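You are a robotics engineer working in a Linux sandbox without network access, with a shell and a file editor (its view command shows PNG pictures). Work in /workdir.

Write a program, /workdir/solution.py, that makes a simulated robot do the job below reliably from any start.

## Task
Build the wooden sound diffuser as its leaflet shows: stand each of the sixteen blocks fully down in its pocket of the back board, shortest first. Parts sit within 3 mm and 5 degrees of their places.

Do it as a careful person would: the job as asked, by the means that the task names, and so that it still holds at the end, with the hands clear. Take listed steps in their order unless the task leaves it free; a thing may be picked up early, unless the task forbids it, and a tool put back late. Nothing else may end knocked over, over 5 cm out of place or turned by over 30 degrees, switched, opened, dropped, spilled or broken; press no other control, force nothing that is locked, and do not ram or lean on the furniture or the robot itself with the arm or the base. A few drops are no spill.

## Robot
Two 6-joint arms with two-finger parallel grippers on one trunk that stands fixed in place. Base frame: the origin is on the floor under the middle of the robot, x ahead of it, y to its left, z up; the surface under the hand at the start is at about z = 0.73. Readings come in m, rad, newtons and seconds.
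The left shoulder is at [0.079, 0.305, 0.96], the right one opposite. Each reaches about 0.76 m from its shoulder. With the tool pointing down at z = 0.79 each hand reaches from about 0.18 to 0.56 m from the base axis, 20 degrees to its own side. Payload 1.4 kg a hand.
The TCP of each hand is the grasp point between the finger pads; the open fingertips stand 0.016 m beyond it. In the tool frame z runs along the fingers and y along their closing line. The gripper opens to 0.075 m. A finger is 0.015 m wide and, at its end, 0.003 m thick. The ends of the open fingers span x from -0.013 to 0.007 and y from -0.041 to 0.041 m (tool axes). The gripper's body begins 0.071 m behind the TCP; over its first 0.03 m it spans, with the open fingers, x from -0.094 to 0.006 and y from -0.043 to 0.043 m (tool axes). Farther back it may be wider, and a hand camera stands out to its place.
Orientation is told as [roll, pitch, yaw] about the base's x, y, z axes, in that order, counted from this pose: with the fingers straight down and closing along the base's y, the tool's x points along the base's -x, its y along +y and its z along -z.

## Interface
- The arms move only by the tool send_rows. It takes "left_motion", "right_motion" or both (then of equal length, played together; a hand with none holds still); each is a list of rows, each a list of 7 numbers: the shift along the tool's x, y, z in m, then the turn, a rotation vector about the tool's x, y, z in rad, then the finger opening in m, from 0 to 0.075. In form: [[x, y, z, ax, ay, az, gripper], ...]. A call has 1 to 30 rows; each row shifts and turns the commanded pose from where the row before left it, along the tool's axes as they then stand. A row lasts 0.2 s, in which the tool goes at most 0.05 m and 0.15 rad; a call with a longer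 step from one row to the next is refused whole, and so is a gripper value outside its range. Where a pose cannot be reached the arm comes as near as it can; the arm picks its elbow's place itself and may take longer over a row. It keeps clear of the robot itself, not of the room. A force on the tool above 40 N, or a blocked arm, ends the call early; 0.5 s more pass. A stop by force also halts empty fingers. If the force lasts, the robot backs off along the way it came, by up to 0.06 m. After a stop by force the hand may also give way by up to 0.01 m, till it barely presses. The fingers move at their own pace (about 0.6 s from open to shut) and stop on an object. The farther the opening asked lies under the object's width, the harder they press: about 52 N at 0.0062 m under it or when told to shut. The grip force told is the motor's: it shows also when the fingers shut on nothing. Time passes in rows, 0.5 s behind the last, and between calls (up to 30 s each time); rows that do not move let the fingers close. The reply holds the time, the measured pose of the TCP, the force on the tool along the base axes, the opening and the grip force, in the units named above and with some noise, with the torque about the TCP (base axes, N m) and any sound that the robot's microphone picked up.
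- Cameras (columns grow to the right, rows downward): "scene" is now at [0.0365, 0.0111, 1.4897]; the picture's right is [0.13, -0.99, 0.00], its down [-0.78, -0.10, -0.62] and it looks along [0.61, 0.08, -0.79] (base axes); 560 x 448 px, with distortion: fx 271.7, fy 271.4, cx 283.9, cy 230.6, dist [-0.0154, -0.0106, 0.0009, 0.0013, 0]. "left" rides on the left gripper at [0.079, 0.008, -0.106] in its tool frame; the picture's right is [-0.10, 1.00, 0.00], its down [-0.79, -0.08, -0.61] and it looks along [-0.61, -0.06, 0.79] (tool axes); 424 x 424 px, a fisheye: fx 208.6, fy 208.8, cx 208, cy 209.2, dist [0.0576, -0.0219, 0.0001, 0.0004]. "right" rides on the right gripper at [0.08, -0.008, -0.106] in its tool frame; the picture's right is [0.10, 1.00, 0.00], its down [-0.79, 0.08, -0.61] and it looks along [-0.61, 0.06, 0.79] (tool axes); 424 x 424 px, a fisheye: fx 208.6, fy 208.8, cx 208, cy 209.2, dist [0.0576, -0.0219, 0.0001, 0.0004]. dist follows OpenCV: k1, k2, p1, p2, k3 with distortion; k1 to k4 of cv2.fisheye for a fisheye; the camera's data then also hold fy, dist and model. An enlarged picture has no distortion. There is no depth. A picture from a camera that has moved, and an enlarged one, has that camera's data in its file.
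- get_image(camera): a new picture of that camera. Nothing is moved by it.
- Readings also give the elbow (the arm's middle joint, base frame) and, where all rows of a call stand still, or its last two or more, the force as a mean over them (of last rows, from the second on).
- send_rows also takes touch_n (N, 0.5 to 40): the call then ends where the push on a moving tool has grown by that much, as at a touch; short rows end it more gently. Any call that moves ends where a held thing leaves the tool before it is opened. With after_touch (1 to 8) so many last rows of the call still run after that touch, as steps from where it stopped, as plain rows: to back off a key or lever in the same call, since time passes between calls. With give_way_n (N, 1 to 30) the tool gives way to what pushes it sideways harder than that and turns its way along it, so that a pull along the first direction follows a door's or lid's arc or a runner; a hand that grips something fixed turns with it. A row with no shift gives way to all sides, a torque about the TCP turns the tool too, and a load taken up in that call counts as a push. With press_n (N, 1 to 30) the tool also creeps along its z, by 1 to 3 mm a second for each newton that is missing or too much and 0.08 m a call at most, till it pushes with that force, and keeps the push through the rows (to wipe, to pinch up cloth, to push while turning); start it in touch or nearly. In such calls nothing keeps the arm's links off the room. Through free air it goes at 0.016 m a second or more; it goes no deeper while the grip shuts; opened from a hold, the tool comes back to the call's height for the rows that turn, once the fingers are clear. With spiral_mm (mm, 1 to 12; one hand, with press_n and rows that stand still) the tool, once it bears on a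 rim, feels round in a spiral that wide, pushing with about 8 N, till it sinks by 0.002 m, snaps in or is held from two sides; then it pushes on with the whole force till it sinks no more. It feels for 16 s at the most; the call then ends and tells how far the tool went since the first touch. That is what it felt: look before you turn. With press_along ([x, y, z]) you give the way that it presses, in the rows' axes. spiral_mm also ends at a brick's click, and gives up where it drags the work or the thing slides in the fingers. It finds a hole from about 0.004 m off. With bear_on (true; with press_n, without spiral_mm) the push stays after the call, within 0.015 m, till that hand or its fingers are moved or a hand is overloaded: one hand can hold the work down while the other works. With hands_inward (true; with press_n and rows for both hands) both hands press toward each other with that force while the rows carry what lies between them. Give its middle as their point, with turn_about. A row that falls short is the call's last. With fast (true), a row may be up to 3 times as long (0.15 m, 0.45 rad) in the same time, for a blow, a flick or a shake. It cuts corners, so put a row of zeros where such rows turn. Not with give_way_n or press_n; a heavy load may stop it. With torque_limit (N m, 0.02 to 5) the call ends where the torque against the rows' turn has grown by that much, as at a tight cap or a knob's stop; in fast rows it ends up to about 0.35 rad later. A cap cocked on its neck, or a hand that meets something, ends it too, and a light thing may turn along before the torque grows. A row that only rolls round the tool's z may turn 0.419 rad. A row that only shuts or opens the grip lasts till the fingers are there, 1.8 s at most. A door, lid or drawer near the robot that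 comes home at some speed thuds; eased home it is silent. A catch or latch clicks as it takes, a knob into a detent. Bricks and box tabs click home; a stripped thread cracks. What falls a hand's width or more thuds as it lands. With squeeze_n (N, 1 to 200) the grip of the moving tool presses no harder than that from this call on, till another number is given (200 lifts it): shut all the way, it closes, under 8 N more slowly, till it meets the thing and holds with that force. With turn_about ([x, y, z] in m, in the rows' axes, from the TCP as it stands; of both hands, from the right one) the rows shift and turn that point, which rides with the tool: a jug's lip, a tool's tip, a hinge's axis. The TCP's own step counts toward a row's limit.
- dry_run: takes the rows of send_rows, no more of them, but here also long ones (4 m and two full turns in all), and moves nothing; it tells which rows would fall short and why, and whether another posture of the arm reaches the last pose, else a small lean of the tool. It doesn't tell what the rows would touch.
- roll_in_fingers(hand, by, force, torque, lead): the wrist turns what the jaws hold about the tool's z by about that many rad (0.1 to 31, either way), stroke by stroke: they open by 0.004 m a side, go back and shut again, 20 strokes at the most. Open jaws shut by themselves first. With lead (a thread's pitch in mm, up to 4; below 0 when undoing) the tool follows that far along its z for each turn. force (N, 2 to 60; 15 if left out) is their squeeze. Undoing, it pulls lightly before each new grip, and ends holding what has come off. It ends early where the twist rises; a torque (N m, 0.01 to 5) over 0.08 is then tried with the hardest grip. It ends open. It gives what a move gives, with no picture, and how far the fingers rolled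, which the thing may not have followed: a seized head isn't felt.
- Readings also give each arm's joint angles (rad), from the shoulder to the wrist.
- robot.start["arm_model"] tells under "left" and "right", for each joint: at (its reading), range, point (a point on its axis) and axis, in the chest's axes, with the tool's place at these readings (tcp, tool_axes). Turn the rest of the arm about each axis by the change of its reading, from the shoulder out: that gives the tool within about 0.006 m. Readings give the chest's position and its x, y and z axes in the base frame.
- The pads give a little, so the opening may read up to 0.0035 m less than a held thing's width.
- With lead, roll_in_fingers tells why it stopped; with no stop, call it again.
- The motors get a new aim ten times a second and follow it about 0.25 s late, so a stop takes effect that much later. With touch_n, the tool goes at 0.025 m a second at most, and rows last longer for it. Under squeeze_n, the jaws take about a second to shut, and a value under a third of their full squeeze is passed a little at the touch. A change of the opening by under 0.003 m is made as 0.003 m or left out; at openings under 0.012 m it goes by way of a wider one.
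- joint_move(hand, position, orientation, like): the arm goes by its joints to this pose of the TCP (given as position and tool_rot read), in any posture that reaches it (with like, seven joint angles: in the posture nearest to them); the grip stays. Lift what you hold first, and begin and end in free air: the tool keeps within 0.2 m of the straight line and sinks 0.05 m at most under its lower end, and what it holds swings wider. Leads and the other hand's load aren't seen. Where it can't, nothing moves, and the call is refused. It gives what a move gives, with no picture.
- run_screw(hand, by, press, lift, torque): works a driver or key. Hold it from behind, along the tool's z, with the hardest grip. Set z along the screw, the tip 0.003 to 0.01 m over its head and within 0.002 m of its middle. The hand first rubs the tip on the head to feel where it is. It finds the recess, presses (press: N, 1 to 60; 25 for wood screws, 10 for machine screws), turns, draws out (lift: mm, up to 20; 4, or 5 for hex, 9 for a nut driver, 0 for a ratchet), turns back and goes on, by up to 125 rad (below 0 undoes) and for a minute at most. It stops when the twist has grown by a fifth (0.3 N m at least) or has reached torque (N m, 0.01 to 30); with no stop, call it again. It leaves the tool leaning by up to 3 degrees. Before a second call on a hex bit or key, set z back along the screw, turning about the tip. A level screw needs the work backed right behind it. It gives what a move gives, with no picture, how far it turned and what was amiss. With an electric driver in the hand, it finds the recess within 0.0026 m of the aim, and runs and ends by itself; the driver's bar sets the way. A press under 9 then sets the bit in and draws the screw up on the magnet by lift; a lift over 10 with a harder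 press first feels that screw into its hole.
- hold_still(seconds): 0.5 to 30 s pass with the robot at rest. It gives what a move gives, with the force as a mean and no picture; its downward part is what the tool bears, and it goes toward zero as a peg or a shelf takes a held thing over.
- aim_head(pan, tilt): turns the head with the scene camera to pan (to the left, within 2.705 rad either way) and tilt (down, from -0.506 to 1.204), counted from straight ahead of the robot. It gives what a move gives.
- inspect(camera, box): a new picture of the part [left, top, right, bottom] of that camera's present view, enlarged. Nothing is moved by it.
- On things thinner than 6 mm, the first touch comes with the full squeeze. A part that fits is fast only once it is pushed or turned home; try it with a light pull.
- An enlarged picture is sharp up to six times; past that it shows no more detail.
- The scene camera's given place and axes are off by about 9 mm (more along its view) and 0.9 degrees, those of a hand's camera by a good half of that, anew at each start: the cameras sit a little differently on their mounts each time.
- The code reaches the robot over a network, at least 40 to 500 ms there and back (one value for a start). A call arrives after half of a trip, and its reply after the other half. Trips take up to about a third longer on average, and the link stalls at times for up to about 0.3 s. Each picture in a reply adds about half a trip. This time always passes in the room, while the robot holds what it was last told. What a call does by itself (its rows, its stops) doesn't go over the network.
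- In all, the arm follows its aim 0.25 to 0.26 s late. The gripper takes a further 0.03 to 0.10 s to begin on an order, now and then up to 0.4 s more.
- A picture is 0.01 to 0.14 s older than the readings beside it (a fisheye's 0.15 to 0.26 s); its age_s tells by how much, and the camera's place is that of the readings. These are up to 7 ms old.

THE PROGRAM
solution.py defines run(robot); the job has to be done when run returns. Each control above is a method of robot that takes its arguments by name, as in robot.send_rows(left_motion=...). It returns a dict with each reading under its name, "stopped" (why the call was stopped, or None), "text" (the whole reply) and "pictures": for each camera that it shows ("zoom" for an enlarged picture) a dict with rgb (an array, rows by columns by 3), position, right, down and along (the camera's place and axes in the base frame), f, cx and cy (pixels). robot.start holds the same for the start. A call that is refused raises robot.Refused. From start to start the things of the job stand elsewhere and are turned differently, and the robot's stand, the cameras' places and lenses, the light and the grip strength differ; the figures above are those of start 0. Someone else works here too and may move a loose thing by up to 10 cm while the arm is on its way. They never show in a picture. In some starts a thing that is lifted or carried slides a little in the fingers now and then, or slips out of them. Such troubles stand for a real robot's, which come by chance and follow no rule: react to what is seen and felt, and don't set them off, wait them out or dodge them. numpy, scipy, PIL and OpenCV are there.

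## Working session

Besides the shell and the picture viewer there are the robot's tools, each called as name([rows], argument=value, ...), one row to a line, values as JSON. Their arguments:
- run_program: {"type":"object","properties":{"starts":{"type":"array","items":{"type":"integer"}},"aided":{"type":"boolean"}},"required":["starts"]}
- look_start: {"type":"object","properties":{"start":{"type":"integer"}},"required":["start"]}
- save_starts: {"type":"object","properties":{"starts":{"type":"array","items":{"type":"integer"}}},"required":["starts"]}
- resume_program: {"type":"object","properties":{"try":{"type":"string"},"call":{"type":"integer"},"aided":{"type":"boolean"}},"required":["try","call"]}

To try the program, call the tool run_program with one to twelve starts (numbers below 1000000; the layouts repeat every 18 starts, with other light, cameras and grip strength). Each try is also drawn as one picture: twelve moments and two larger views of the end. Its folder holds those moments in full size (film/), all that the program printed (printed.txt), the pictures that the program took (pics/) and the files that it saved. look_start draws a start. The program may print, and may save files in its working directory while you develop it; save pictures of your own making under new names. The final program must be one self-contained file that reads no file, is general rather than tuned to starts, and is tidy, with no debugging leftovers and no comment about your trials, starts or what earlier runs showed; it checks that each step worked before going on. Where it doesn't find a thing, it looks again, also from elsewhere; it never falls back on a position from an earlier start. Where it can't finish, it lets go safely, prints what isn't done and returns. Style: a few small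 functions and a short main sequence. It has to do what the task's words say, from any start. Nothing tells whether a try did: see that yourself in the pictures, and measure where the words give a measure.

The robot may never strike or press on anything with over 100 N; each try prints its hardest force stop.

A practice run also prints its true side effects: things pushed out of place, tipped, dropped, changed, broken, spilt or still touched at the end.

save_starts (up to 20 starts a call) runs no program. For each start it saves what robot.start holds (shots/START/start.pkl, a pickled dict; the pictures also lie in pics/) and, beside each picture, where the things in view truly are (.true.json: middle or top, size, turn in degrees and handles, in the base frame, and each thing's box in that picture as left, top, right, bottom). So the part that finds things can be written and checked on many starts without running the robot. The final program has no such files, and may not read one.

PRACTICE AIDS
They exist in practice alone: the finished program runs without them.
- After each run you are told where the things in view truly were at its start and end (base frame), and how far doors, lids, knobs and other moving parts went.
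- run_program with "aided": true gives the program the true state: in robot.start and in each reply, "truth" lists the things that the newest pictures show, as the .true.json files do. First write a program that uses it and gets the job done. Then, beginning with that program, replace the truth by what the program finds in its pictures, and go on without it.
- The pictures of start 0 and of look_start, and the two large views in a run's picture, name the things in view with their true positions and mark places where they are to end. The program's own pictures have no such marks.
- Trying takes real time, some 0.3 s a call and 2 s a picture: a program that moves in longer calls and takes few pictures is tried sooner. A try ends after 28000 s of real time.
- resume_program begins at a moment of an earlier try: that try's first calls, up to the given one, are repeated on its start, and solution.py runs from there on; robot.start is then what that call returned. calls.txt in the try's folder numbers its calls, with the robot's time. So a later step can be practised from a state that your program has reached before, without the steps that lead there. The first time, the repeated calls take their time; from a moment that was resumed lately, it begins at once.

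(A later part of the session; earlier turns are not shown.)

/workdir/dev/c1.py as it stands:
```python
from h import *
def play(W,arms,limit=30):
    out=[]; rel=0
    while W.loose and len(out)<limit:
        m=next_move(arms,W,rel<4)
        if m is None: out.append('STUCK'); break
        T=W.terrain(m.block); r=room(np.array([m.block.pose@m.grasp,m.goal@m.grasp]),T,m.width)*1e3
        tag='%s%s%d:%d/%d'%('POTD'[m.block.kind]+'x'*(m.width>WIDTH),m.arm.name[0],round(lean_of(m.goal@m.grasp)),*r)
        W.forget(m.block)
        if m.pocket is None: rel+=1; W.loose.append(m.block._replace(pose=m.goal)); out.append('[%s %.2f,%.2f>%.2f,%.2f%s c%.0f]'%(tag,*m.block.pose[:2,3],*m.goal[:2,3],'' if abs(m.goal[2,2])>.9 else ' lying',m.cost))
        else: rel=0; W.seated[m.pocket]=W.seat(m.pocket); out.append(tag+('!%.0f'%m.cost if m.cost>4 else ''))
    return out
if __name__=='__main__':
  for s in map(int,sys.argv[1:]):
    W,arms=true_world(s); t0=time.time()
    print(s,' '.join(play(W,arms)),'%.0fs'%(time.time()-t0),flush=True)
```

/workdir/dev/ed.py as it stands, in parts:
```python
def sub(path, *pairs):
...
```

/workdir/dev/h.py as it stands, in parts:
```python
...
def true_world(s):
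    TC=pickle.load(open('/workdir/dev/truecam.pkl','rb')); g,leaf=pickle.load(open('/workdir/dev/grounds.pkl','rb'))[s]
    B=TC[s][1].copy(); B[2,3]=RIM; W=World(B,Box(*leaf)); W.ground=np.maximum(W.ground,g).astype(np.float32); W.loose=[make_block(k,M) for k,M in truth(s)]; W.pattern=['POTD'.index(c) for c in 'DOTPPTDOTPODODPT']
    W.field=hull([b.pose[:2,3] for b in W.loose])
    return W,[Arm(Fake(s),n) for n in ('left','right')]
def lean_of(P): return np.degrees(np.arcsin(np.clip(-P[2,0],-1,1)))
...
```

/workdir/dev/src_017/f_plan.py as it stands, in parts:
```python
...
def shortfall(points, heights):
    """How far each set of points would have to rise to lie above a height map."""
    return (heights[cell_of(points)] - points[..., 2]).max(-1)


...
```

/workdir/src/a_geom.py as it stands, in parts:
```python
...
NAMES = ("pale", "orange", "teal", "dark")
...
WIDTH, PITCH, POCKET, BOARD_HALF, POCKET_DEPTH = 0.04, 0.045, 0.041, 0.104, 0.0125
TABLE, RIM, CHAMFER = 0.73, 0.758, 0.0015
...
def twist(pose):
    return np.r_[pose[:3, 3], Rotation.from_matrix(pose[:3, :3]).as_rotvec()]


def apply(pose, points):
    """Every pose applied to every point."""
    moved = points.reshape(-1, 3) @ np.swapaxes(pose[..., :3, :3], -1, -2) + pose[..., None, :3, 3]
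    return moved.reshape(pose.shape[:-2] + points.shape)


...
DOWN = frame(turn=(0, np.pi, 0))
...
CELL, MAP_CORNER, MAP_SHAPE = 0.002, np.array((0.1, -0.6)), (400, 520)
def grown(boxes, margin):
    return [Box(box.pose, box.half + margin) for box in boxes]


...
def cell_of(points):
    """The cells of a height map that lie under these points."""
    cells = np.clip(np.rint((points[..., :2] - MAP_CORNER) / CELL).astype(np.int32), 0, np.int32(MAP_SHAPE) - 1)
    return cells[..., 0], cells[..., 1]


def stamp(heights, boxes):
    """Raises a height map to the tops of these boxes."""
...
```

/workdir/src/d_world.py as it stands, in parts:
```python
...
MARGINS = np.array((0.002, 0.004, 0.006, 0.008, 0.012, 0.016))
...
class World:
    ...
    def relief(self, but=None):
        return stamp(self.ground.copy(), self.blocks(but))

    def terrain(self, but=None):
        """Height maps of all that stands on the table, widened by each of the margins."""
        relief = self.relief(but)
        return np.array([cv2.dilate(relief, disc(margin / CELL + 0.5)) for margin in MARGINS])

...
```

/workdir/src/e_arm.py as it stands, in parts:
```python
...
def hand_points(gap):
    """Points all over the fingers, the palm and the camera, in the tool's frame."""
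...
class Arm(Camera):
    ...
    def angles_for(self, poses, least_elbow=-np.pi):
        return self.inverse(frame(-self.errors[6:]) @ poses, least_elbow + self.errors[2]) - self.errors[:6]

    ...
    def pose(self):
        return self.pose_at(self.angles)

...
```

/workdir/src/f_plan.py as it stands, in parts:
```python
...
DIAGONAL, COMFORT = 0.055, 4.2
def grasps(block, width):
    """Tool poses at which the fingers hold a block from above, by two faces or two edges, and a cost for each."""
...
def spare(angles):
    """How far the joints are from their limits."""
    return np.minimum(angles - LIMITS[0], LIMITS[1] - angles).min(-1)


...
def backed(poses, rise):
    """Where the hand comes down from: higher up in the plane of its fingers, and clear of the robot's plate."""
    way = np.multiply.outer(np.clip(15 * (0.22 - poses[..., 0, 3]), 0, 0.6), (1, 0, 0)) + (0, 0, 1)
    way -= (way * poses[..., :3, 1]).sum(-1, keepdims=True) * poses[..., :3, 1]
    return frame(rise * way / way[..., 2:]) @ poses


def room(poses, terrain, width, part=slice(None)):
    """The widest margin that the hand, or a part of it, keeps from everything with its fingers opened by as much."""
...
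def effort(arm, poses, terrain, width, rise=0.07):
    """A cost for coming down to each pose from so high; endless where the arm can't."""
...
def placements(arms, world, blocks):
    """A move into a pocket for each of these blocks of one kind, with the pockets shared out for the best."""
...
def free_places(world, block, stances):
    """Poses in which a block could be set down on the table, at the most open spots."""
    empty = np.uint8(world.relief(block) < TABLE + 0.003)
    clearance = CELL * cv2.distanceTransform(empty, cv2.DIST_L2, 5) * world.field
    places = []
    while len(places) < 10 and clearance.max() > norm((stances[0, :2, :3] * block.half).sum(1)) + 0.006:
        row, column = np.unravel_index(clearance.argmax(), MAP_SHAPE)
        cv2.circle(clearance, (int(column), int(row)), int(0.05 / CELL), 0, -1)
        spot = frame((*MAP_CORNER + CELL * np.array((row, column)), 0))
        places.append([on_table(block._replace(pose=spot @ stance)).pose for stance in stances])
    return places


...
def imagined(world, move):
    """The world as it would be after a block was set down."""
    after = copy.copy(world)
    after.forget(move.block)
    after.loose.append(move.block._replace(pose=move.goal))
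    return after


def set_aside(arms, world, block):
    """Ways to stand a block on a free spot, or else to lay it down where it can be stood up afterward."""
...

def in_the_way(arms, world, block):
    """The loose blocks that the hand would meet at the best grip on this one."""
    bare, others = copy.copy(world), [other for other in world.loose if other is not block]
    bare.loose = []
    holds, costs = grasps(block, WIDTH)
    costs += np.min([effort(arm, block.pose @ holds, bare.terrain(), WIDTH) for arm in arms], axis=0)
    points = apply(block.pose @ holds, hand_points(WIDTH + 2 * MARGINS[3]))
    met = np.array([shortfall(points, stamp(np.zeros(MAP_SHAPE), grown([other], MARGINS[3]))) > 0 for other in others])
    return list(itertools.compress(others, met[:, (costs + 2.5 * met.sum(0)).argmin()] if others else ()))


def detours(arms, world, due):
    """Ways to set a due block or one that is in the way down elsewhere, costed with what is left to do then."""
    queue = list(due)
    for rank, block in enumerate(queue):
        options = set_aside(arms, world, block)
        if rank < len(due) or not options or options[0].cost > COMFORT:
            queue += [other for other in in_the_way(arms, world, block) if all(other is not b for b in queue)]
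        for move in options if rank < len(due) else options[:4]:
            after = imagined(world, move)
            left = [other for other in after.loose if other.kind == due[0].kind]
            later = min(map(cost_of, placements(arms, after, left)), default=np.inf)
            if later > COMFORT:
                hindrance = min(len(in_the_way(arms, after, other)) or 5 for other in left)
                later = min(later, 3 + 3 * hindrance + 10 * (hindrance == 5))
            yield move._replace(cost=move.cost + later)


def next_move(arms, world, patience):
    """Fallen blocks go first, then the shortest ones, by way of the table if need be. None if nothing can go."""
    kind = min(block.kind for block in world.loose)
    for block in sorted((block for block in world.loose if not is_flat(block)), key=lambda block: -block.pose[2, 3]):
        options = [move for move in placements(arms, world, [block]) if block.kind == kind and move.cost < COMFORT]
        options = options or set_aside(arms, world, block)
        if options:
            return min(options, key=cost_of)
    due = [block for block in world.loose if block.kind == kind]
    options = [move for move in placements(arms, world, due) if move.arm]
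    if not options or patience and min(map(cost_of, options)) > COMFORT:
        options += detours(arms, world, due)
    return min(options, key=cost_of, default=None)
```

View /workdir/dev/z.png

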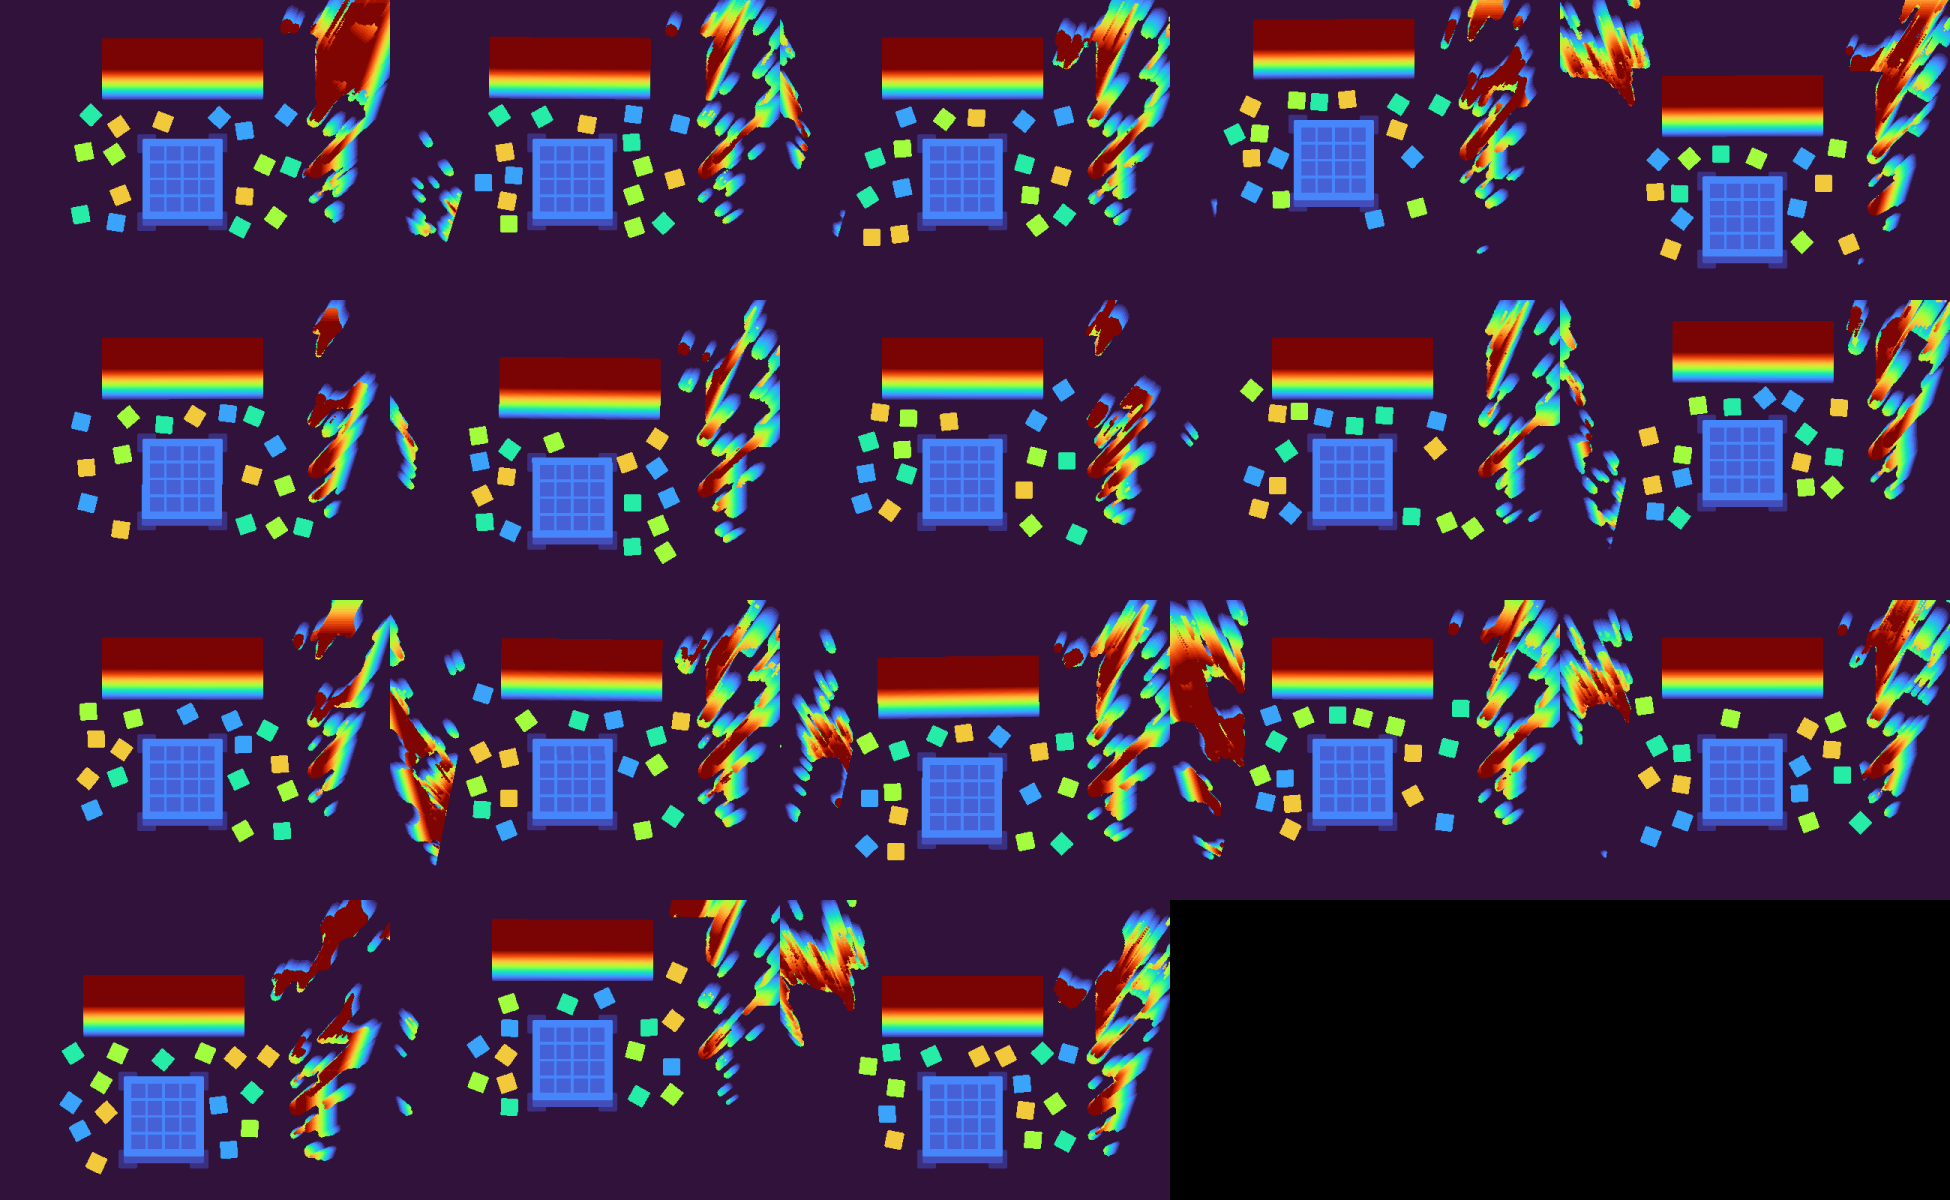

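```bash
cd /workdir/dev && (OMP_NUM_THREADS=1 timeout 560 python c1.py 7 0 1 2 3 4 5 6 8 > o1.txt 2>&1 & OMP_NUM_THREADS=1 timeout 560 python c1.py 9 10 11 12 13 14 15 16 17 > o2.txt 2>&1; wait); cat o1.txt o2.txt
```

```text
7 Pl15:16/16 Pr20:16/16 Pl35:12/12 [Pxr40:4/16 0.66,-0.32>0.59,-0.15 c9] Pr25:16/12 Or10:16/16 Ol20:12/16 Or3:16/12 Ol30:16/16 Tr15:16/16 Tr15:16/12 Tl20:16/8 Tl40:12/16 Dl15:16/16 Dr15:16/16 Dr35:16/16 Dl30:16/12 2s
0 Pl15:16/16 Pr10:16/16 Pr25:16/12 [Tr10:16/16 0.46,-0.27>0.31,0.12 c4] Pr45:8/8 Or3:16/16 Ol10:16/16 Or15:16/12 Ol25:16/16 Tl15:16/16 Tr20:16/16 Tr10:16/16 Tl30:16/12 Dr15:16/16 Dl25:16/16 Dr25:16/12 Dl35:16/16 2s
1 Pr20:16/16 Pl35:16/12 Pr10:12/12 [Dl20:16/16 0.49,0.13>0.52,0.12 c3] Pr25:8/16 Or10:16/16 Or15:16/12 Ol30:16/16 Or40:16/16 Tl15:16/16 Tr10:16/16 Tr15:16/16 Tr25:16/12 Dr15:16/16 Dl15:16/16 Dl25:16/16 Dr30:16/12 2s
2 Pl15:16/16 Pr20:16/16 Pr35:16/12 Pl30:8/12 Or20:16/16 Ol15:16/16 Ol25:16/16 Or15:16/12 Tl15:16/16 Tr20:16/16 Tr25:16/12 Tl35:16/16 Dr15:16/16 Dl15:16/16 Dr15:16/12 Dr30:16/16 2s
3 Pr10:16/16 Pr20:16/16 Pl15:12/16 Pl25:8/12 Or40:12/16 Ol40:8/16 [Dr20:16/16 0.55,-0.17>0.40,-0.16 c2] Or35:16/16 [Tl40:16/16 0.63,0.10>0.44,0.16 c5] Ol40:8/8 Tl20:16/16 Tl20:16/16 Tr30:16/12 Tr30:16/12 Dr15:16/16 Dl15:16/16 Dl30:16/16 [Dxr45:16/16 0.63,-0.03>0.50,-0.22 c5] Dr25:16/12 5s
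4 Pr15:16/16 Pr3:12/16 Pl3:12/16 Pl30:12/12 Ol15:16/16 Ol20:16/16 [Dr15:16/16 0.25,-0.33>0.35,-0.21 c2] Or-15:16/16 [Tr10:16/16 0.25,-0.21>0.33,-0.32 c3] Or-25:12/12 Tr10:16/16 Tl15:16/16 Tr15:16/16 Tr25:16/12 Dr15:16/16 Dl15:16/16 Dl15:16/16 Dr15:16/12 5s
5 Pr15:16/16 Pl20:16/16 Pl25:12/12 Pr45:8/16 Or10:16/16 Or20:16/16 Or10:12/16 Ol40:12/8 Tl15:16/16 Tr25:16/16 Tr10:16/16 Tl30:16/12 Dr15:16/16 Dl15:16/16 Dr15:16/12 Dr35:16/16 2s
6 Pl10:16/16 Pr35:12/12 Pr10:8/12 [Dl15:16/16 0.43,0.13>0.29,0.12 c3] Pl35:8/16 Or15:16/16 Or10:16/16 Ol15:16/16 [Dl15:16/16 0.29,0.12>0.41,0.12 c2] Ol15:16/8 Tr10:16/16 Tl15:16/16 Tr3:16/16 Tr25:16/12 Dl15:16/16 Dr15:16/16 Dl15:16/16 Dr15:16/12 5s
8 Pl10:16/16 Pr20:16/16 Pl3:8/16 [Pxr40:6/16 0.58,0.03>0.41,-0.23 c6] Pr20:16/12 Or10:16/16 Ol15:16/16 Or25:16/16 Or25:16/12 Tr10:16/16 Tr15:16/16 Tl40:16/16 [Dl30:16/16 0.60,0.15>0.51,0.17 c3] Tl30:16/12 Dr15:16/16 Dl15:16/16 Dl25:16/16 Dr30:16/12 4s
9 Pr40:12/16 [Dl15:16/16 0.41,0.19>0.45,0.20 c2] Pl15:16/12 Pr30:8/16 [Dr20:16/16 0.47,-0.20>0.55,-0.30 c3] Pr35:16/8 Or15:16/16 Or20:16/16 Or10:16/12 Or40:8/16 Tl15:16/16 Tr25:16/16 Tr30:16/12 Tl40:8/16 Dr15:16/16 Dl15:16/16 Dl35:16/16 Dr25:16/12 9s
10 Pl15:16/16 Pr15:12/16 Pr30:16/16 Pr20:16/8 Or10:16/16 Or10:16/16 Or15:16/12 Ol35:8/16 Tr15:16/16 Tl30:16/16 Tl25:16/8 Tr15:8/12 Dl15:16/16 Dr15:16/16 Dl25:16/16 Dl35:16/8 2s
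11 Pr15:16/16 Pr20:16/16 Pl30:8/16 [Dl15:16/16 0.49,0.20>0.28,0.13 c4] Pl35:8/8 Or15:16/16 Or30:16/16 Or10:8/16 Or30:6/16 Tl10:16/16 Tr15:16/16 Tr10:16/16 Tl30:16/12 Dl15:16/16 Dr15:16/16 Dl35:16/12 Dr50:8/16 2s
12 Pr20:16/16 Pl3:16/16 Pr25:12/16 Pl20:8/12 Or10:16/16 Or25:16/16 Ol3:16/16 Or30:8/12 Tr15:16/16 Tl15:16/16 Tl10:12/16 Tr25:16/12 Dr15:16/16 Dl15:16/16 Dr25:16/16 Dr15:16/12 2s
13 Pr15:16/12 Pl25:6/16 [Tl-5:12/12 0.43,0.20>0.37,0.19 c2] Pl3:16/16 [Tl35:16/16 0.59,0.08>0.44,0.12 c4] Pl25:6/12 Or15:16/16 Ol10:12/16 [Tr35:16/16 0.58,-0.07>0.50,-0.32 c3] Or40:16/16 [Tr20:16/16 0.56,-0.16>0.57,-0.25 c7] [Tr20:16/16 0.57,-0.25>0.57,-0.25 c7] [Tr20:16/16 0.57,-0.25>0.57,-0.25 c7] [Tr20:16/16 0.57,-0.25>0.57,-0.25 c7] [Tr20:16/16 0.57,-0.25>0.57,-0.25 c7] [Tr20:16/16 0.57,-0.25>0.57,-0.25 c7] [Tr20:16/16 0.57,-0.25>0.57,-0.25 c7] [Tr20:16/16 0.57,-0.25>0.57,-0.25 c7] [Tr20:16/16 0.57,-0.25>0.57,-0.25 c7] [Tr20:16/16 0.57,-0.25>0.57,-0.25 c7] [Tr20:16/16 0.57,-0.25>0.57,-0.25 c7] [Tr20:16/16 0.57,-0.25>0.57,-0.25 c7] [Tr20:16/16 0.57,-0.25>0.57,-0.25 c7] [Tr20:16/16 0.57,-0.25>0.57,-0.25 c7] [Tr20:16/16 0.57,-0.25>0.57,-0.25 c7] [Tr20:16/16 0.57,-0.25>0.57,-0.25 c7] [Tr20:16/16 0.57,-0.25>0.57,-0.25 c7] [Tr20:16/16 0.57,-0.25>0.57,-0.25 c7] [Tr20:16/16 0.57,-0.25>0.57,-0.25 c7] [Tr20:16/16 0.57,-0.25>0.57,-0.25 c7] 16s
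14 Pl15:16/16 Pr20:12/16 Pl15:12/12 Pl35:12/12 Or15:16/16 Ol15:12/16 Ol25:16/16 [Dr20:16/16 0.50,-0.29>0.30,-0.33 c2] Or3:16/12 Tr15:16/16 Tr25:16/16 Tr45:16/16 [Txl-25:8/16 0.62,0.21>0.31,0.16 c6] Tr25:16/12 Dr15:16/16 Dl15:16/16 Dl25:16/16 Dr20:16/12 3s
15 Pr10:16/16 Pl3:12/16 Pr20:12/12 Pl20:8/16 Ol15:16/16 Or20:16/16 Ol25:16/16 [Tr10:16/16 0.29,-0.23>0.33,-0.22 c3] Or-15:8/12 Tl15:16/16 Tl15:16/16 Tr15:16/16 Tr25:16/12 Dl15:16/16 Dr15:16/16 Dl3:16/16 Dr15:16/12 3s
16 Pl20:12/16 Pl10:16/16 Pr20:8/16 [Tr15:16/16 0.50,-0.21>0.44,-0.19 c3] Pr35:16/8 Or15:16/16 Ol25:16/16 Or25:12/12 Ol45:16/16 Tl15:16/16 Tr25:16/16 Tr30:16/12 Tl35:12/16 Dl20:16/16 Dr20:16/16 Dr30:16/12 Dr55:16/16 2s
17 Pl20:12/16 Pr25:12/12 [Dr15:16/16 0.48,-0.16>0.42,-0.22 c2] Pr30:12/16 [Pxl-25:16/16 0.20,0.21>0.33,0.21 c6] Pl10:16/8 Or10:16/16 Ol15:16/16 Or20:16/16 Ol25:16/12 Tl15:16/16 Tl15:16/16 Tr10:16/16 Tr25:12/12 Dr15:16/16 Dl15:16/16 Dr15:16/16 Dr10:16/16 9s
```

```bash
cd /workdir/dev && cat > t1.py <<'E'
from h import *
from c1 import play
W,arms=true_world(13); print(play(W,arms,11)[-3:])
for b in W.loose: print(NAMES[b.kind],b.pose[:2,3],round(np.degrees(twist(b.pose)[5])))
b=[b for b in W.loose if b.kind==1][0]
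print([ (m.cost) for m in placements(arms,W,[b])], [(round(m.cost,1),m.width) for m in set_aside(arms,W,b)],[(NAMES[o.kind],o.pose[:2,3]) for o in in_the_way(arms,W,b)])
for m in detours(arms,W,[b]): print(NAMES[m.block.kind],m.block.pose[:2,3],m.goal[:2,3],round(m.cost,1))
T=W.terrain(b)
for w in (WIDTH,DIAGONAL):
  H,c=grasps(b,w)
  for a in arms:
    e=effort(a,b.pose@H,T,w); i=np.argsort(e+c)[:3]; print(w,a.name,(e+c)[i],[round(lean_of(p)) for p in b.pose@H[i]],room(b.pose@H[i],T,w))
im=np.clip((W.relief()-TABLE)/.14*255,0,255).astype(np.uint8); im=cv2.applyColorMap(im,cv2.COLORMAP_TURBO)[::-1,::-1]; cv2.imwrite('z.png',cv2.resize(im,None,fx=2,fy=2))
E
python t1.py
```

```text
['[Tr35:16/16 0.58,-0.07>0.50,-0.32 c3]', 'Or40:16/16', '[Tr20:16/16 0.56,-0.16>0.57,-0.25 c7]']
orange [ 0.61  -0.336] -90
dark [ 0.377 -0.207] 116
dark [0.287 0.118] 155
dark [0.356 0.113] -86
dark [ 0.491 -0.209] -91
teal [0.366 0.186] 180
teal [0.438 0.118] -60
teal [ 0.504 -0.316] 150
teal [ 0.57  -0.254] -90
[inf] [] [('teal', array([ 0.57 , -0.254]))]
teal [ 0.57  -0.254] [ 0.4   -0.306] 28.8
teal [ 0.57  -0.254] [ 0.306 -0.292] 28.9
teal [ 0.57  -0.254] [ 0.304 -0.242] 28.9
teal [ 0.57  -0.254] [ 0.57  -0.254] 6.9
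0.04 left [inf inf inf] [-50, -50, -45] [0. 0. 0.]
0.04 right [inf inf inf] [-50, -50, -45] [0. 0. 0.]
0.055 left [inf inf inf] [-50, -50, -45] [0. 0. 0.]
0.055 right [inf inf inf] [-50, -50, -45] [0. 0. 0.]
```

View /workdir/dev/z.png

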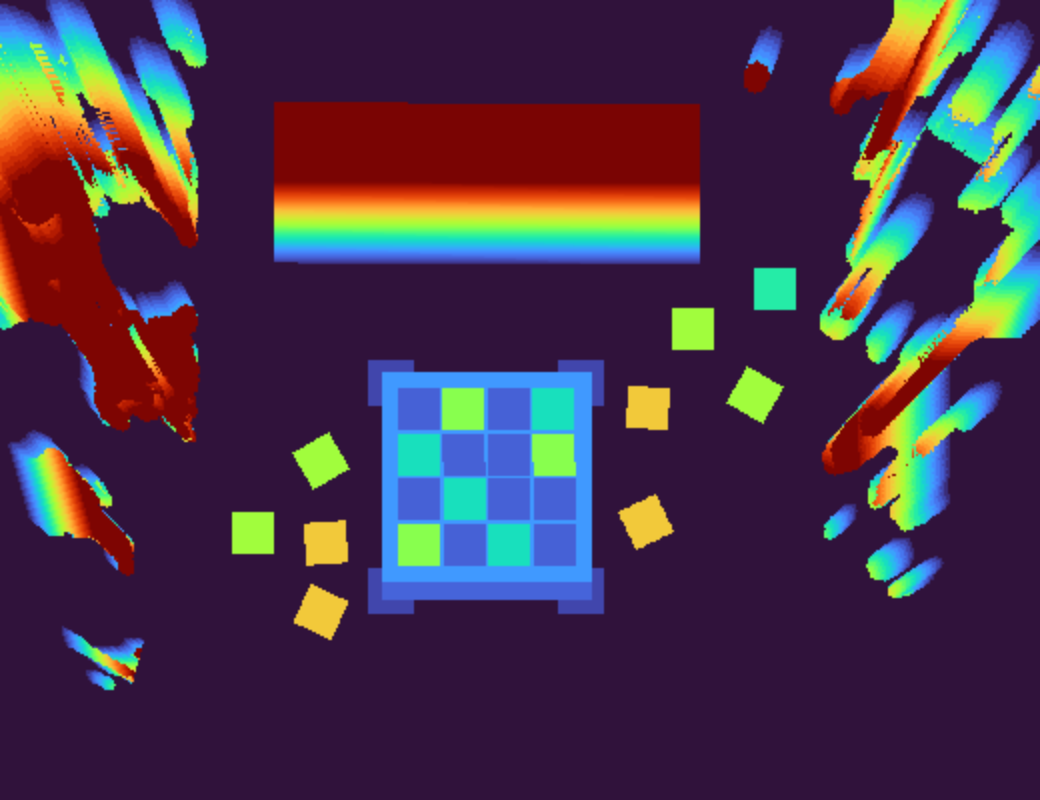

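```bash
cd /workdir/dev && cat > t1.py <<'E'
from h import *
from c1 import play
W,arms=true_world(13); play(W,arms,11)
b=[b for b in W.loose if b.kind==1][0]
for drop in ([],[-1],[-2],[-1,-2]):
  V=copy.copy(W); V.loose=[o for i,o in enumerate(W.loose) if i-len(W.loose) not in drop]
  T=V.terrain(b); a=arms[1]
  for w in (WIDTH,DIAGONAL):
    H,c=grasps(b,w)
    e=effort(a,b.pose@H,T,w); i=np.argsort(e+c)[:3]; print(drop,w,a.name,(e+c)[i],[round(lean_of(p)) for p in b.pose@H[i]],room(b.pose@H[i],T,w))
  print([m.cost for m in placements(arms,V,[b])],[round(m.cost,1) for m in set_aside(arms,V,b)],[(NAMES[o.kind],o.pose[:2,3]) for o in in_the_way(arms,V,b)])
print(W.loose[-1].pose[:2,3],W.loose[-2].pose[:2,3])
E
python t1.py
```

```text
[] 0.04 right [inf inf inf] [-50, -50, -45] [0. 0. 0.]
[] 0.055 right [inf inf inf] [-50, -50, -45] [0. 0. 0.]
[inf] [] [('teal', array([ 0.57 , -0.254]))]
[-1] 0.04 right [inf inf inf] [-50, -50, -45] [0. 0. 0.]
[-1] 0.055 right [inf inf inf] [-50, -50, -45] [0. 0. 0.]
[inf] [] []
[-2] 0.04 right [inf inf inf] [-50, -50, -45] [0. 0. 0.]
[-2] 0.055 right [inf inf inf] [-50, -50, -45] [0. 0. 0.]
[inf] [] [('teal', array([ 0.57 , -0.254]))]
[-1, -2] 0.04 right [inf inf inf] [-50, -50, -45] [0. 0. 0.]
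[-1, -2] 0.055 right [inf inf inf] [-50, -50, -45] [0. 0. 0.]
[inf] [] []
[ 0.57  -0.254] [ 0.504 -0.316]
```

```bash
cd /workdir/dev && cat > t1.py <<'E'
from h import *
W,arms=true_world(13); a=arms[1]
b=min(W.loose,key=lambda b:norm(b.pose[:2,3]-(.61,-.336))); W.loose=[b]
T=W.terrain(b)
for w in (WIDTH,DIAGONAL):
    H,c=grasps(b,w); P=b.pose@H
    ang=a.angles_for(np.array([backed(P,s*.07) for s in (0,.4,1)])); sl=spare(ang).min(0)
    for i in np.nonzero(sl>-.03)[0]:
        pts=apply(P[i],hand_points(w+.004)); d=T[0][cell_of(pts)]-pts[:,2]
        print(w,'yaw %.0f lean %.0f'%(np.degrees(twist(P[i]@DOWN)[5]),np.degrees(np.arccos(-P[i][2,2]))),'z %.3f slack %.2f'%(P[i][2,3],sl[i]),ang[:,i].round(2)[[0,2]].tolist() if sl[i]<.05 else '','worst %.3f'%d.max(),pts[d.argmax()])
E
python t1.py
```

```text
0.04 yaw 0 lean 20 z 0.784 slack 0.02 [[-0.07, 1.14, -0.71, -0.77, 0.02, 0.06], [-0.07, 1.11, -0.93, -0.52, 0.02, 0.06]] worst 0.038 [ 0.586 -0.388  0.822]
0.04 yaw 0 lean 20 z 0.774 slack 0.07  worst 0.048 [ 0.586 -0.388  0.812]
0.04 yaw 0 lean 25 z 0.784 slack 0.33  worst -0.000 [ 0.594 -0.394  0.855]
0.04 yaw 0 lean 25 z 0.774 slack 0.36  worst 0.010 [ 0.594 -0.394  0.845]
0.04 yaw 0 lean 30 z 0.784 slack 0.54  worst 0.015 [ 0.59  -0.393  0.845]
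0.04 yaw 0 lean 30 z 0.774 slack 0.56  worst 0.025 [ 0.59  -0.393  0.835]
0.04 yaw 0 lean 35 z 0.784 slack 0.72  worst 0.025 [ 0.588 -0.391  0.835]
0.04 yaw 0 lean 35 z 0.774 slack 0.74  worst 0.035 [ 0.588 -0.391  0.825]
0.04 yaw 0 lean 40 z 0.783 slack 0.87  worst 0.035 [ 0.588 -0.388  0.825]
0.04 yaw 0 lean 40 z 0.773 slack 0.88  worst 0.045 [ 0.588 -0.388  0.815]
0.04 yaw 0 lean 45 z 0.783 slack 1.00  worst 0.042 [ 0.583 -0.388  0.823]
0.04 yaw 0 lean 45 z 0.773 slack 1.01  worst 0.052 [ 0.583 -0.388  0.813]
0.04 yaw 0 lean 50 z 0.782 slack 1.12  worst 0.015 [ 0.589 -0.391  0.845]
0.04 yaw 0 lean 50 z 0.772 slack 1.13  worst 0.025 [ 0.589 -0.391  0.835]
0.04 yaw 0 lean 55 z 0.782 slack 1.05  worst 0.025 [ 0.588 -0.388  0.835]
0.04 yaw 0 lean 55 z 0.772 slack 1.02  worst 0.035 [ 0.588 -0.388  0.825]
0.055 yaw -44 lean 25 z 0.784 slack 0.11  worst 0.027 [ 0.589 -0.387  0.833]
0.055 yaw -44 lean 25 z 0.774 slack 0.15  worst 0.037 [ 0.589 -0.387  0.823]
0.055 yaw -44 lean 30 z 0.784 slack 0.32  worst 0.007 [ 0.596 -0.394  0.843]
0.055 yaw -44 lean 30 z 0.774 slack 0.35  worst 0.017 [ 0.596 -0.394  0.833]
0.055 yaw -44 lean 35 z 0.784 slack 0.49  worst -0.003 [ 0.591 -0.402  0.863]
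0.055 yaw -44 lean 35 z 0.774 slack 0.51  worst 0.007 [ 0.591 -0.402  0.853]
0.055 yaw -43 lean 40 z 0.783 slack 0.62  worst -0.024 [ 0.583 -0.399  0.889]
0.055 yaw -43 lean 40 z 0.773 slack 0.64  worst -0.014 [ 0.583 -0.399  0.879]
0.055 yaw -43 lean 45 z 0.783 slack 0.74  worst -0.036 [ 0.589 -0.357  0.766]
0.055 yaw -43 lean 45 z 0.773 slack 0.76  worst -0.026 [ 0.589 -0.357  0.756]
0.055 yaw -42 lean 50 z 0.782 slack 0.85  worst -0.036 [ 0.59  -0.358  0.766]
0.055 yaw -42 lean 50 z 0.772 slack 0.86  worst -0.026 [ 0.59  -0.358  0.756]
0.055 yaw -41 lean 55 z 0.782 slack 0.84  worst -0.027 [ 0.482 -0.242  0.757]
0.055 yaw -41 lean 55 z 0.772 slack 0.84  worst -0.017 [ 0.482 -0.242  0.747]
0.055 yaw 44 lean 25 z 0.784 slack -0.00 [[-0.11, 1.15, -0.73, -0.7, 0.34, 0.85], [-0.11, 1.12, -0.95, -0.45, 0.34, 0.85]] worst 0.027 [ 0.49  -0.422  0.838]
0.055 yaw 44 lean 25 z 0.774 slack 0.05 [[-0.11, 1.16, -0.71, -0.73, 0.34, 0.85], [-0.11, 1.11, -0.9, -0.49, 0.34, 0.85]] worst 0.037 [ 0.49  -0.422  0.828]
0.055 yaw 44 lean 30 z 0.784 slack 0.22  worst 0.045 [ 0.487 -0.425  0.825]
0.055 yaw 44 lean 30 z 0.774 slack 0.25  worst 0.055 [ 0.487 -0.425  0.815]
0.055 yaw 44 lean 35 z 0.784 slack 0.38  worst 0.058 [ 0.484 -0.428  0.812]
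0.055 yaw 44 lean 35 z 0.774 slack 0.41  worst 0.068 [ 0.484 -0.428  0.802]
0.055 yaw 43 lean 40 z 0.783 slack 0.51  worst 0.071 [ 0.482 -0.43   0.799]
0.055 yaw 43 lean 40 z 0.773 slack 0.53  worst 0.081 [ 0.482 -0.43   0.789]
0.055 yaw 43 lean 45 z 0.783 slack 0.62  worst 0.085 [ 0.493 -0.442  0.785]
0.055 yaw 43 lean 45 z 0.773 slack 0.64  worst 0.095 [ 0.493 -0.442  0.775]
0.055 yaw 42 lean 50 z 0.782 slack 0.73  worst 0.099 [ 0.493 -0.442  0.771]
0.055 yaw 42 lean 50 z 0.772 slack 0.74  worst 0.109 [ 0.493 -0.442  0.761]
0.055 yaw 41 lean 55 z 0.782 slack 0.75  worst 0.113 [ 0.482 -0.43   0.757]
0.055 yaw 41 lean 55 z 0.772 slack 0.75  worst 0.123 [ 0.482 -0.43   0.747]
```

```bash
cd /workdir/dev && cat > t2.py <<'E'
from ed import sub
sub('f_plan.py',
(('def in_the_way','def next_move'),'''def in_the_way(arms, world, block):
    """What the best grip on a block costs, with the clearing of its way, and the loose blocks to be cleared."""
    bare, others = copy.copy(world), [other for other in world.loose if other is not block]
    bare.loose, best = [], (np.inf, [])
    maps = [stamp(np.zeros(MAP_SHAPE), grown([other], MARGINS[3])) for other in others]
    for width in (WIDTH, DIAGONAL):
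        holds, costs = grasps(block, width)
        costs += np.min([effort(arm, block.pose @ holds, bare.terrain(), width) for arm in arms], axis=0)
        points = apply(block.pose @ holds, hand_points(width + 2 * MARGINS[3]))
        met = np.reshape([shortfall(points, heights) > 0 for heights in maps], (len(maps), len(holds)))
        costs += 2.5 * met.sum(0)
        if costs.min(initial=np.inf) < best[0]:
            best = costs.min(), list(itertools.compress(others, met[:, costs.argmin()]))
    return best


def detours(arms, world, due):
    """Ways to set a due block or one that is in the way down elsewhere, costed with what is left to do then."""
    queue = list(due)
    for rank, block in enumerate(queue):
        options, is_due = set_aside(arms, world, block), rank < len(due)
        if is_due or not options or options[0].cost > COMFORT:
            queue += [other for other in in_the_way(arms, world, block)[1] if all(other is not b for b in queue)]
        for move in options if is_due else options[:4]:
            after = imagined(world, move)
            left = [other for other in after.loose if other.kind == due[0].kind]
            later = min(map(cost_of, placements(arms, after, left)), default=np.inf)
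            if later > COMFORT:
                later = min(later, (12 if is_due else 3) + min(in_the_way(arms, after, other)[0] for other in left))
            yield move._replace(cost=move.cost + later)


'''),
('''    places = []
    while len(places)''','''    cv2.circle(clearance, tuple(map(int, cell_of(block.pose[:3, 3])[::-1])), int(0.025 / CELL), 0, -1)
    places = []
    while len(places)'''))
E
cat ed.py; python t2.py; sed -n '/^def in_the_way/,$p' ../src/f_plan.py | tail -25
```

```text
def sub(path, *pairs):
    path='/workdir/src/'+path if '/' not in path else path
    s=open(path).read()
    for a,b in pairs:
        if isinstance(a,tuple):
            i=s.index(a[0]); j=s.index(a[1],i+1) if a[1] else len(s); s=s[:i]+b+s[j:]
        else:
            assert s.count(a)==1,(path,a,s.count(a)); s=s.replace(a,b)
    open(path,'w').write(s)
        options, is_due = set_aside(arms, world, block), rank < len(due)
        if is_due or not options or options[0].cost > COMFORT:
            queue += [other for other in in_the_way(arms, world, block)[1] if all(other is not b for b in queue)]
        for move in options if is_due else options[:4]:
            after = imagined(world, move)
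            left = [other for other in after.loose if other.kind == due[0].kind]
            later = min(map(cost_of, placements(arms, after, left)), default=np.inf)
            if later > COMFORT:
                later = min(later, (12 if is_due else 3) + min(in_the_way(arms, after, other)[0] for other in left))
            yield move._replace(cost=move.cost + later)


def next_move(arms, world, patience):
    """Fallen blocks go first, then the shortest ones, by way of the table if need be. None if nothing can go."""
    kind = min(block.kind for block in world.loose)
    for block in sorted((block for block in world.loose if not is_flat(block)), key=lambda block: -block.pose[2, 3]):
        options = [move for move in placements(arms, world, [block]) if block.kind == kind and move.cost < COMFORT]
        options = options or set_aside(arms, world, block)
        if options:
            return min(options, key=cost_of)
    due = [block for block in world.loose if block.kind == kind]
    options = [move for move in placements(arms, world, due) if move.arm]
    if not options or patience and min(map(cost_of, options)) > COMFORT:
        options += detours(arms, world, due)
    return min(options, key=cost_of, default=None)
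```

```bash
cd /workdir/dev && cat > c1all <<'E'
#!/bin/bash
export OMP_NUM_THREADS=1
timeout 560 python ${1:-c1.py} 0 1 2 3 4 5 6 7 8 > o1.txt 2>&1 & timeout 560 python ${1:-c1.py} 9 10 11 12 13 14 15 16 17 > o2.txt 2>&1; wait; cat o1.txt o2.txt
E
chmod +x c1all; ./c1all | sed -E 's/ [POTD][lr]-?[0-9]+:(16|12)\/(16|12|8)/ ./g'
```

```text
0 . . . [Tr10:16/16 0.46,-0.27>0.31,0.12 c4] Pr45:8/8 . . . . . . . . . . . . 3s
1 . . . [Dl20:16/16 0.49,0.13>0.52,0.12 c3] Pr25:8/16 . . . . . . . . . . . . 2s
2 . . . Pl30:8/12 . . . . . . . . . . . . 2s
3 . . . Pl25:8/12 . Ol40:8/16 [Dr20:16/16 0.55,-0.17>0.40,-0.16 c2] . [Tl40:16/16 0.63,0.10>0.44,0.16 c5] Ol40:8/8 . . . . . . . [Dxr45:16/16 0.63,-0.03>0.50,-0.22 c5] . 6s
4 . . . . . . [Dr15:16/16 0.25,-0.33>0.35,-0.21 c2] . [Tr10:16/16 0.25,-0.21>0.33,-0.32 c3] . . . . . . . . . 5s
5 . . . Pr45:8/16 . . . . . . . . . . . . 2s
6 . . Pr10:8/12 [Dl15:16/16 0.43,0.13>0.29,0.12 c3] Pl35:8/16 . . . [Dl15:16/16 0.29,0.12>0.41,0.12 c2] . . . . . . . . . 5s
7 . . . [Pxr40:4/16 0.66,-0.32>0.59,-0.15 c9] . . . . . . . . . . . . . 3s
8 . . Pl3:8/16 [Pxr40:6/16 0.58,0.03>0.41,-0.23 c6] . . . . . . . . [Dl30:16/16 0.60,0.15>0.51,0.17 c3] . . . . . 4s
9 . [Dl15:16/16 0.41,0.19>0.45,0.20 c2] . Pr30:8/16 [Dr20:16/16 0.47,-0.20>0.55,-0.30 c3] . . . . Or40:8/16 . . . Tl40:8/16 . . . . 12s
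10 . . . . . . . Ol35:8/16 . . . Tr15:8/12 . . . . 2s
11 . . Pl30:8/16 [Dl15:16/16 0.49,0.20>0.28,0.13 c4] Pl35:8/8 . . Or10:8/16 Or30:6/16 . . . . . . . Dr50:8/16 2s
12 . . . Pl20:8/12 . . . Or30:8/12 . . . . . . . . 2s
13 . Pl25:6/16 [Tl-5:12/12 0.43,0.20>0.37,0.19 c2] . [Tl35:16/16 0.59,0.08>0.58,0.06 c4] Pl40:8/12 . . [Tl35:16/16 0.58,0.06>0.44,0.12 c7] [Tr35:16/16 0.58,-0.07>0.50,-0.32 c3] . [Dr15:16/16 0.49,-0.21>0.40,-0.31 c8] [Oxr50:8/12 0.61,-0.34>0.30,-0.23 c6] . . . . . . . . . 14s
14 . . . . . . . [Dr20:16/16 0.50,-0.29>0.30,-0.33 c2] . . . . [Txl-25:8/16 0.62,0.21>0.31,0.16 c6] . . . . . 3s
15 . . . Pl20:8/16 . . . [Tr10:16/16 0.29,-0.23>0.33,-0.22 c3] Or-15:8/12 . . . . . . . . 3s
16 . . Pr20:8/16 [Tr15:16/16 0.50,-0.21>0.47,-0.26 c3] . . . . . . . . . . . . . 3s
17 . . [Pxl-25:16/16 0.20,0.21>0.33,0.21 c5] . [Pxr30:8/16 0.49,-0.33>0.28,0.21 c5] . . . . . . . . . . . . . 8s
```

```bash
cd /workdir/dev && cat c8.py; ls ../runs | tail -6; ls ../runs/020_start33 | head -8; grep -c . ../runs/020_start33/dbg.txt; grep -E "survey|LOST" ../runs/020_start33/dbg.txt | cut -c1-90 | head -24
```

```text
from h import *
class R:
    def __init__(s,run,n): s.p=pics(run); s.i=0; s.start=Fake(n).start
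    def aim_head(s,**k): pass
    def get_image(s,**k): return {'pictures':{'scene':s.p[1]}}
    def inspect(s,**k): s.i+=1; return {'pictures':{'zoom':s.p[s.i]}}
def keep(*a): pass
import h; h.keep=keep
def replay(run,n):
    r=R(run,n); H=Head(r); H.aim(0,1); e=H.eye.copy(); W=discover(H); return r,H,W
if __name__=='__main__':
    r,H,W=replay('020_start25',7); v=View(r.p[5]); v.pose=H.eye
    def ray(u): d=v.pose[:3,:3]@np.r_[(np.array(u)/1.4-v.centre)/v.focal,1]; return d
    e=v.pose[:3,3]
    for base,top in (((572,187),(615,115)),((594,252),(631,200)),((621,316),(651,275)),((641,402),(680,350))):
        d=ray(base); b=e+d*(.752-e[2])/d[2]; d=ray(top); t=e+d*norm((b-e)[:2])/norm(d[:2]); print(b,t,b-W.board[:3,3])
    for u in ((40,590),(700,578)): d=ray(u); print('edge',e+d*(.73-e[2])/d[2]-W.board[:3,3])
    b=[b for b in W.loose if b.pose[0,3]>.64][0]; print(b.pose[:3,3],np.degrees(twist(b.pose)[5]),W.board[:3,3])
    for x in np.arange(.66,.48,-.012): print('%.3f'%x,' '.join('%3d'%((W.ground[cell_of(np.array((x,y)))]-TABLE)*1e3) for y in np.arange(-.35,-.46,-.006)))
    print('     ',' '.join('%3d'%(-y*1e3) for y in np.arange(-.35,-.46,-.006)))
    for l in (35,40,45):
        Q=apply(pointing(b.pose[:3,3]+(0,0,.018),np.degrees(twist(b.pose)[5])%90,l),HANDS[0]); Q=Q[Q[:,1]<b.pose[1,3]-.07]; print(l,Q[Q[:,2]<.86].round(3).tolist()[:12])
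018_start8
019_start4
020_start22
020_start25
020_start27
020_start33
calls.txt
dbg.txt
film
film.png
pics
printed.txt
solution.py
v006.jpg
542
65 p23 survey 0 16 {} 
111 p30 LOST teal [0.41 0.16 0.76] 0.41 1.00
111 p33 survey 1 15 {} 
162 p41 survey 2 14 {} 
226 p52 survey 3 13 {} 
290 p63 survey 4 12 {} 
340 p71 survey 5 11 {} 
346 p72 LOST orange [ 0.38 -0.24  0.75] 0.00 1.00
403 p84 survey 6 10 {} 
452 p92 survey 7 9 {} 
495 p100 survey 8 8 {} 
547 p108 survey 9 7 {} 
600 p116 survey 10 6 {} 
651 p124 survey 11 5 {} 
698 p132 survey 12 4 {} 
747 p141 survey 13 3 {} 
925 p198 survey 12 3 {1: np.int64(1)} 
1032 p251 survey 12 3 {1: np.int64(1)} 
1141 p307 survey 12 3 {1: np.int64(1)} 
```

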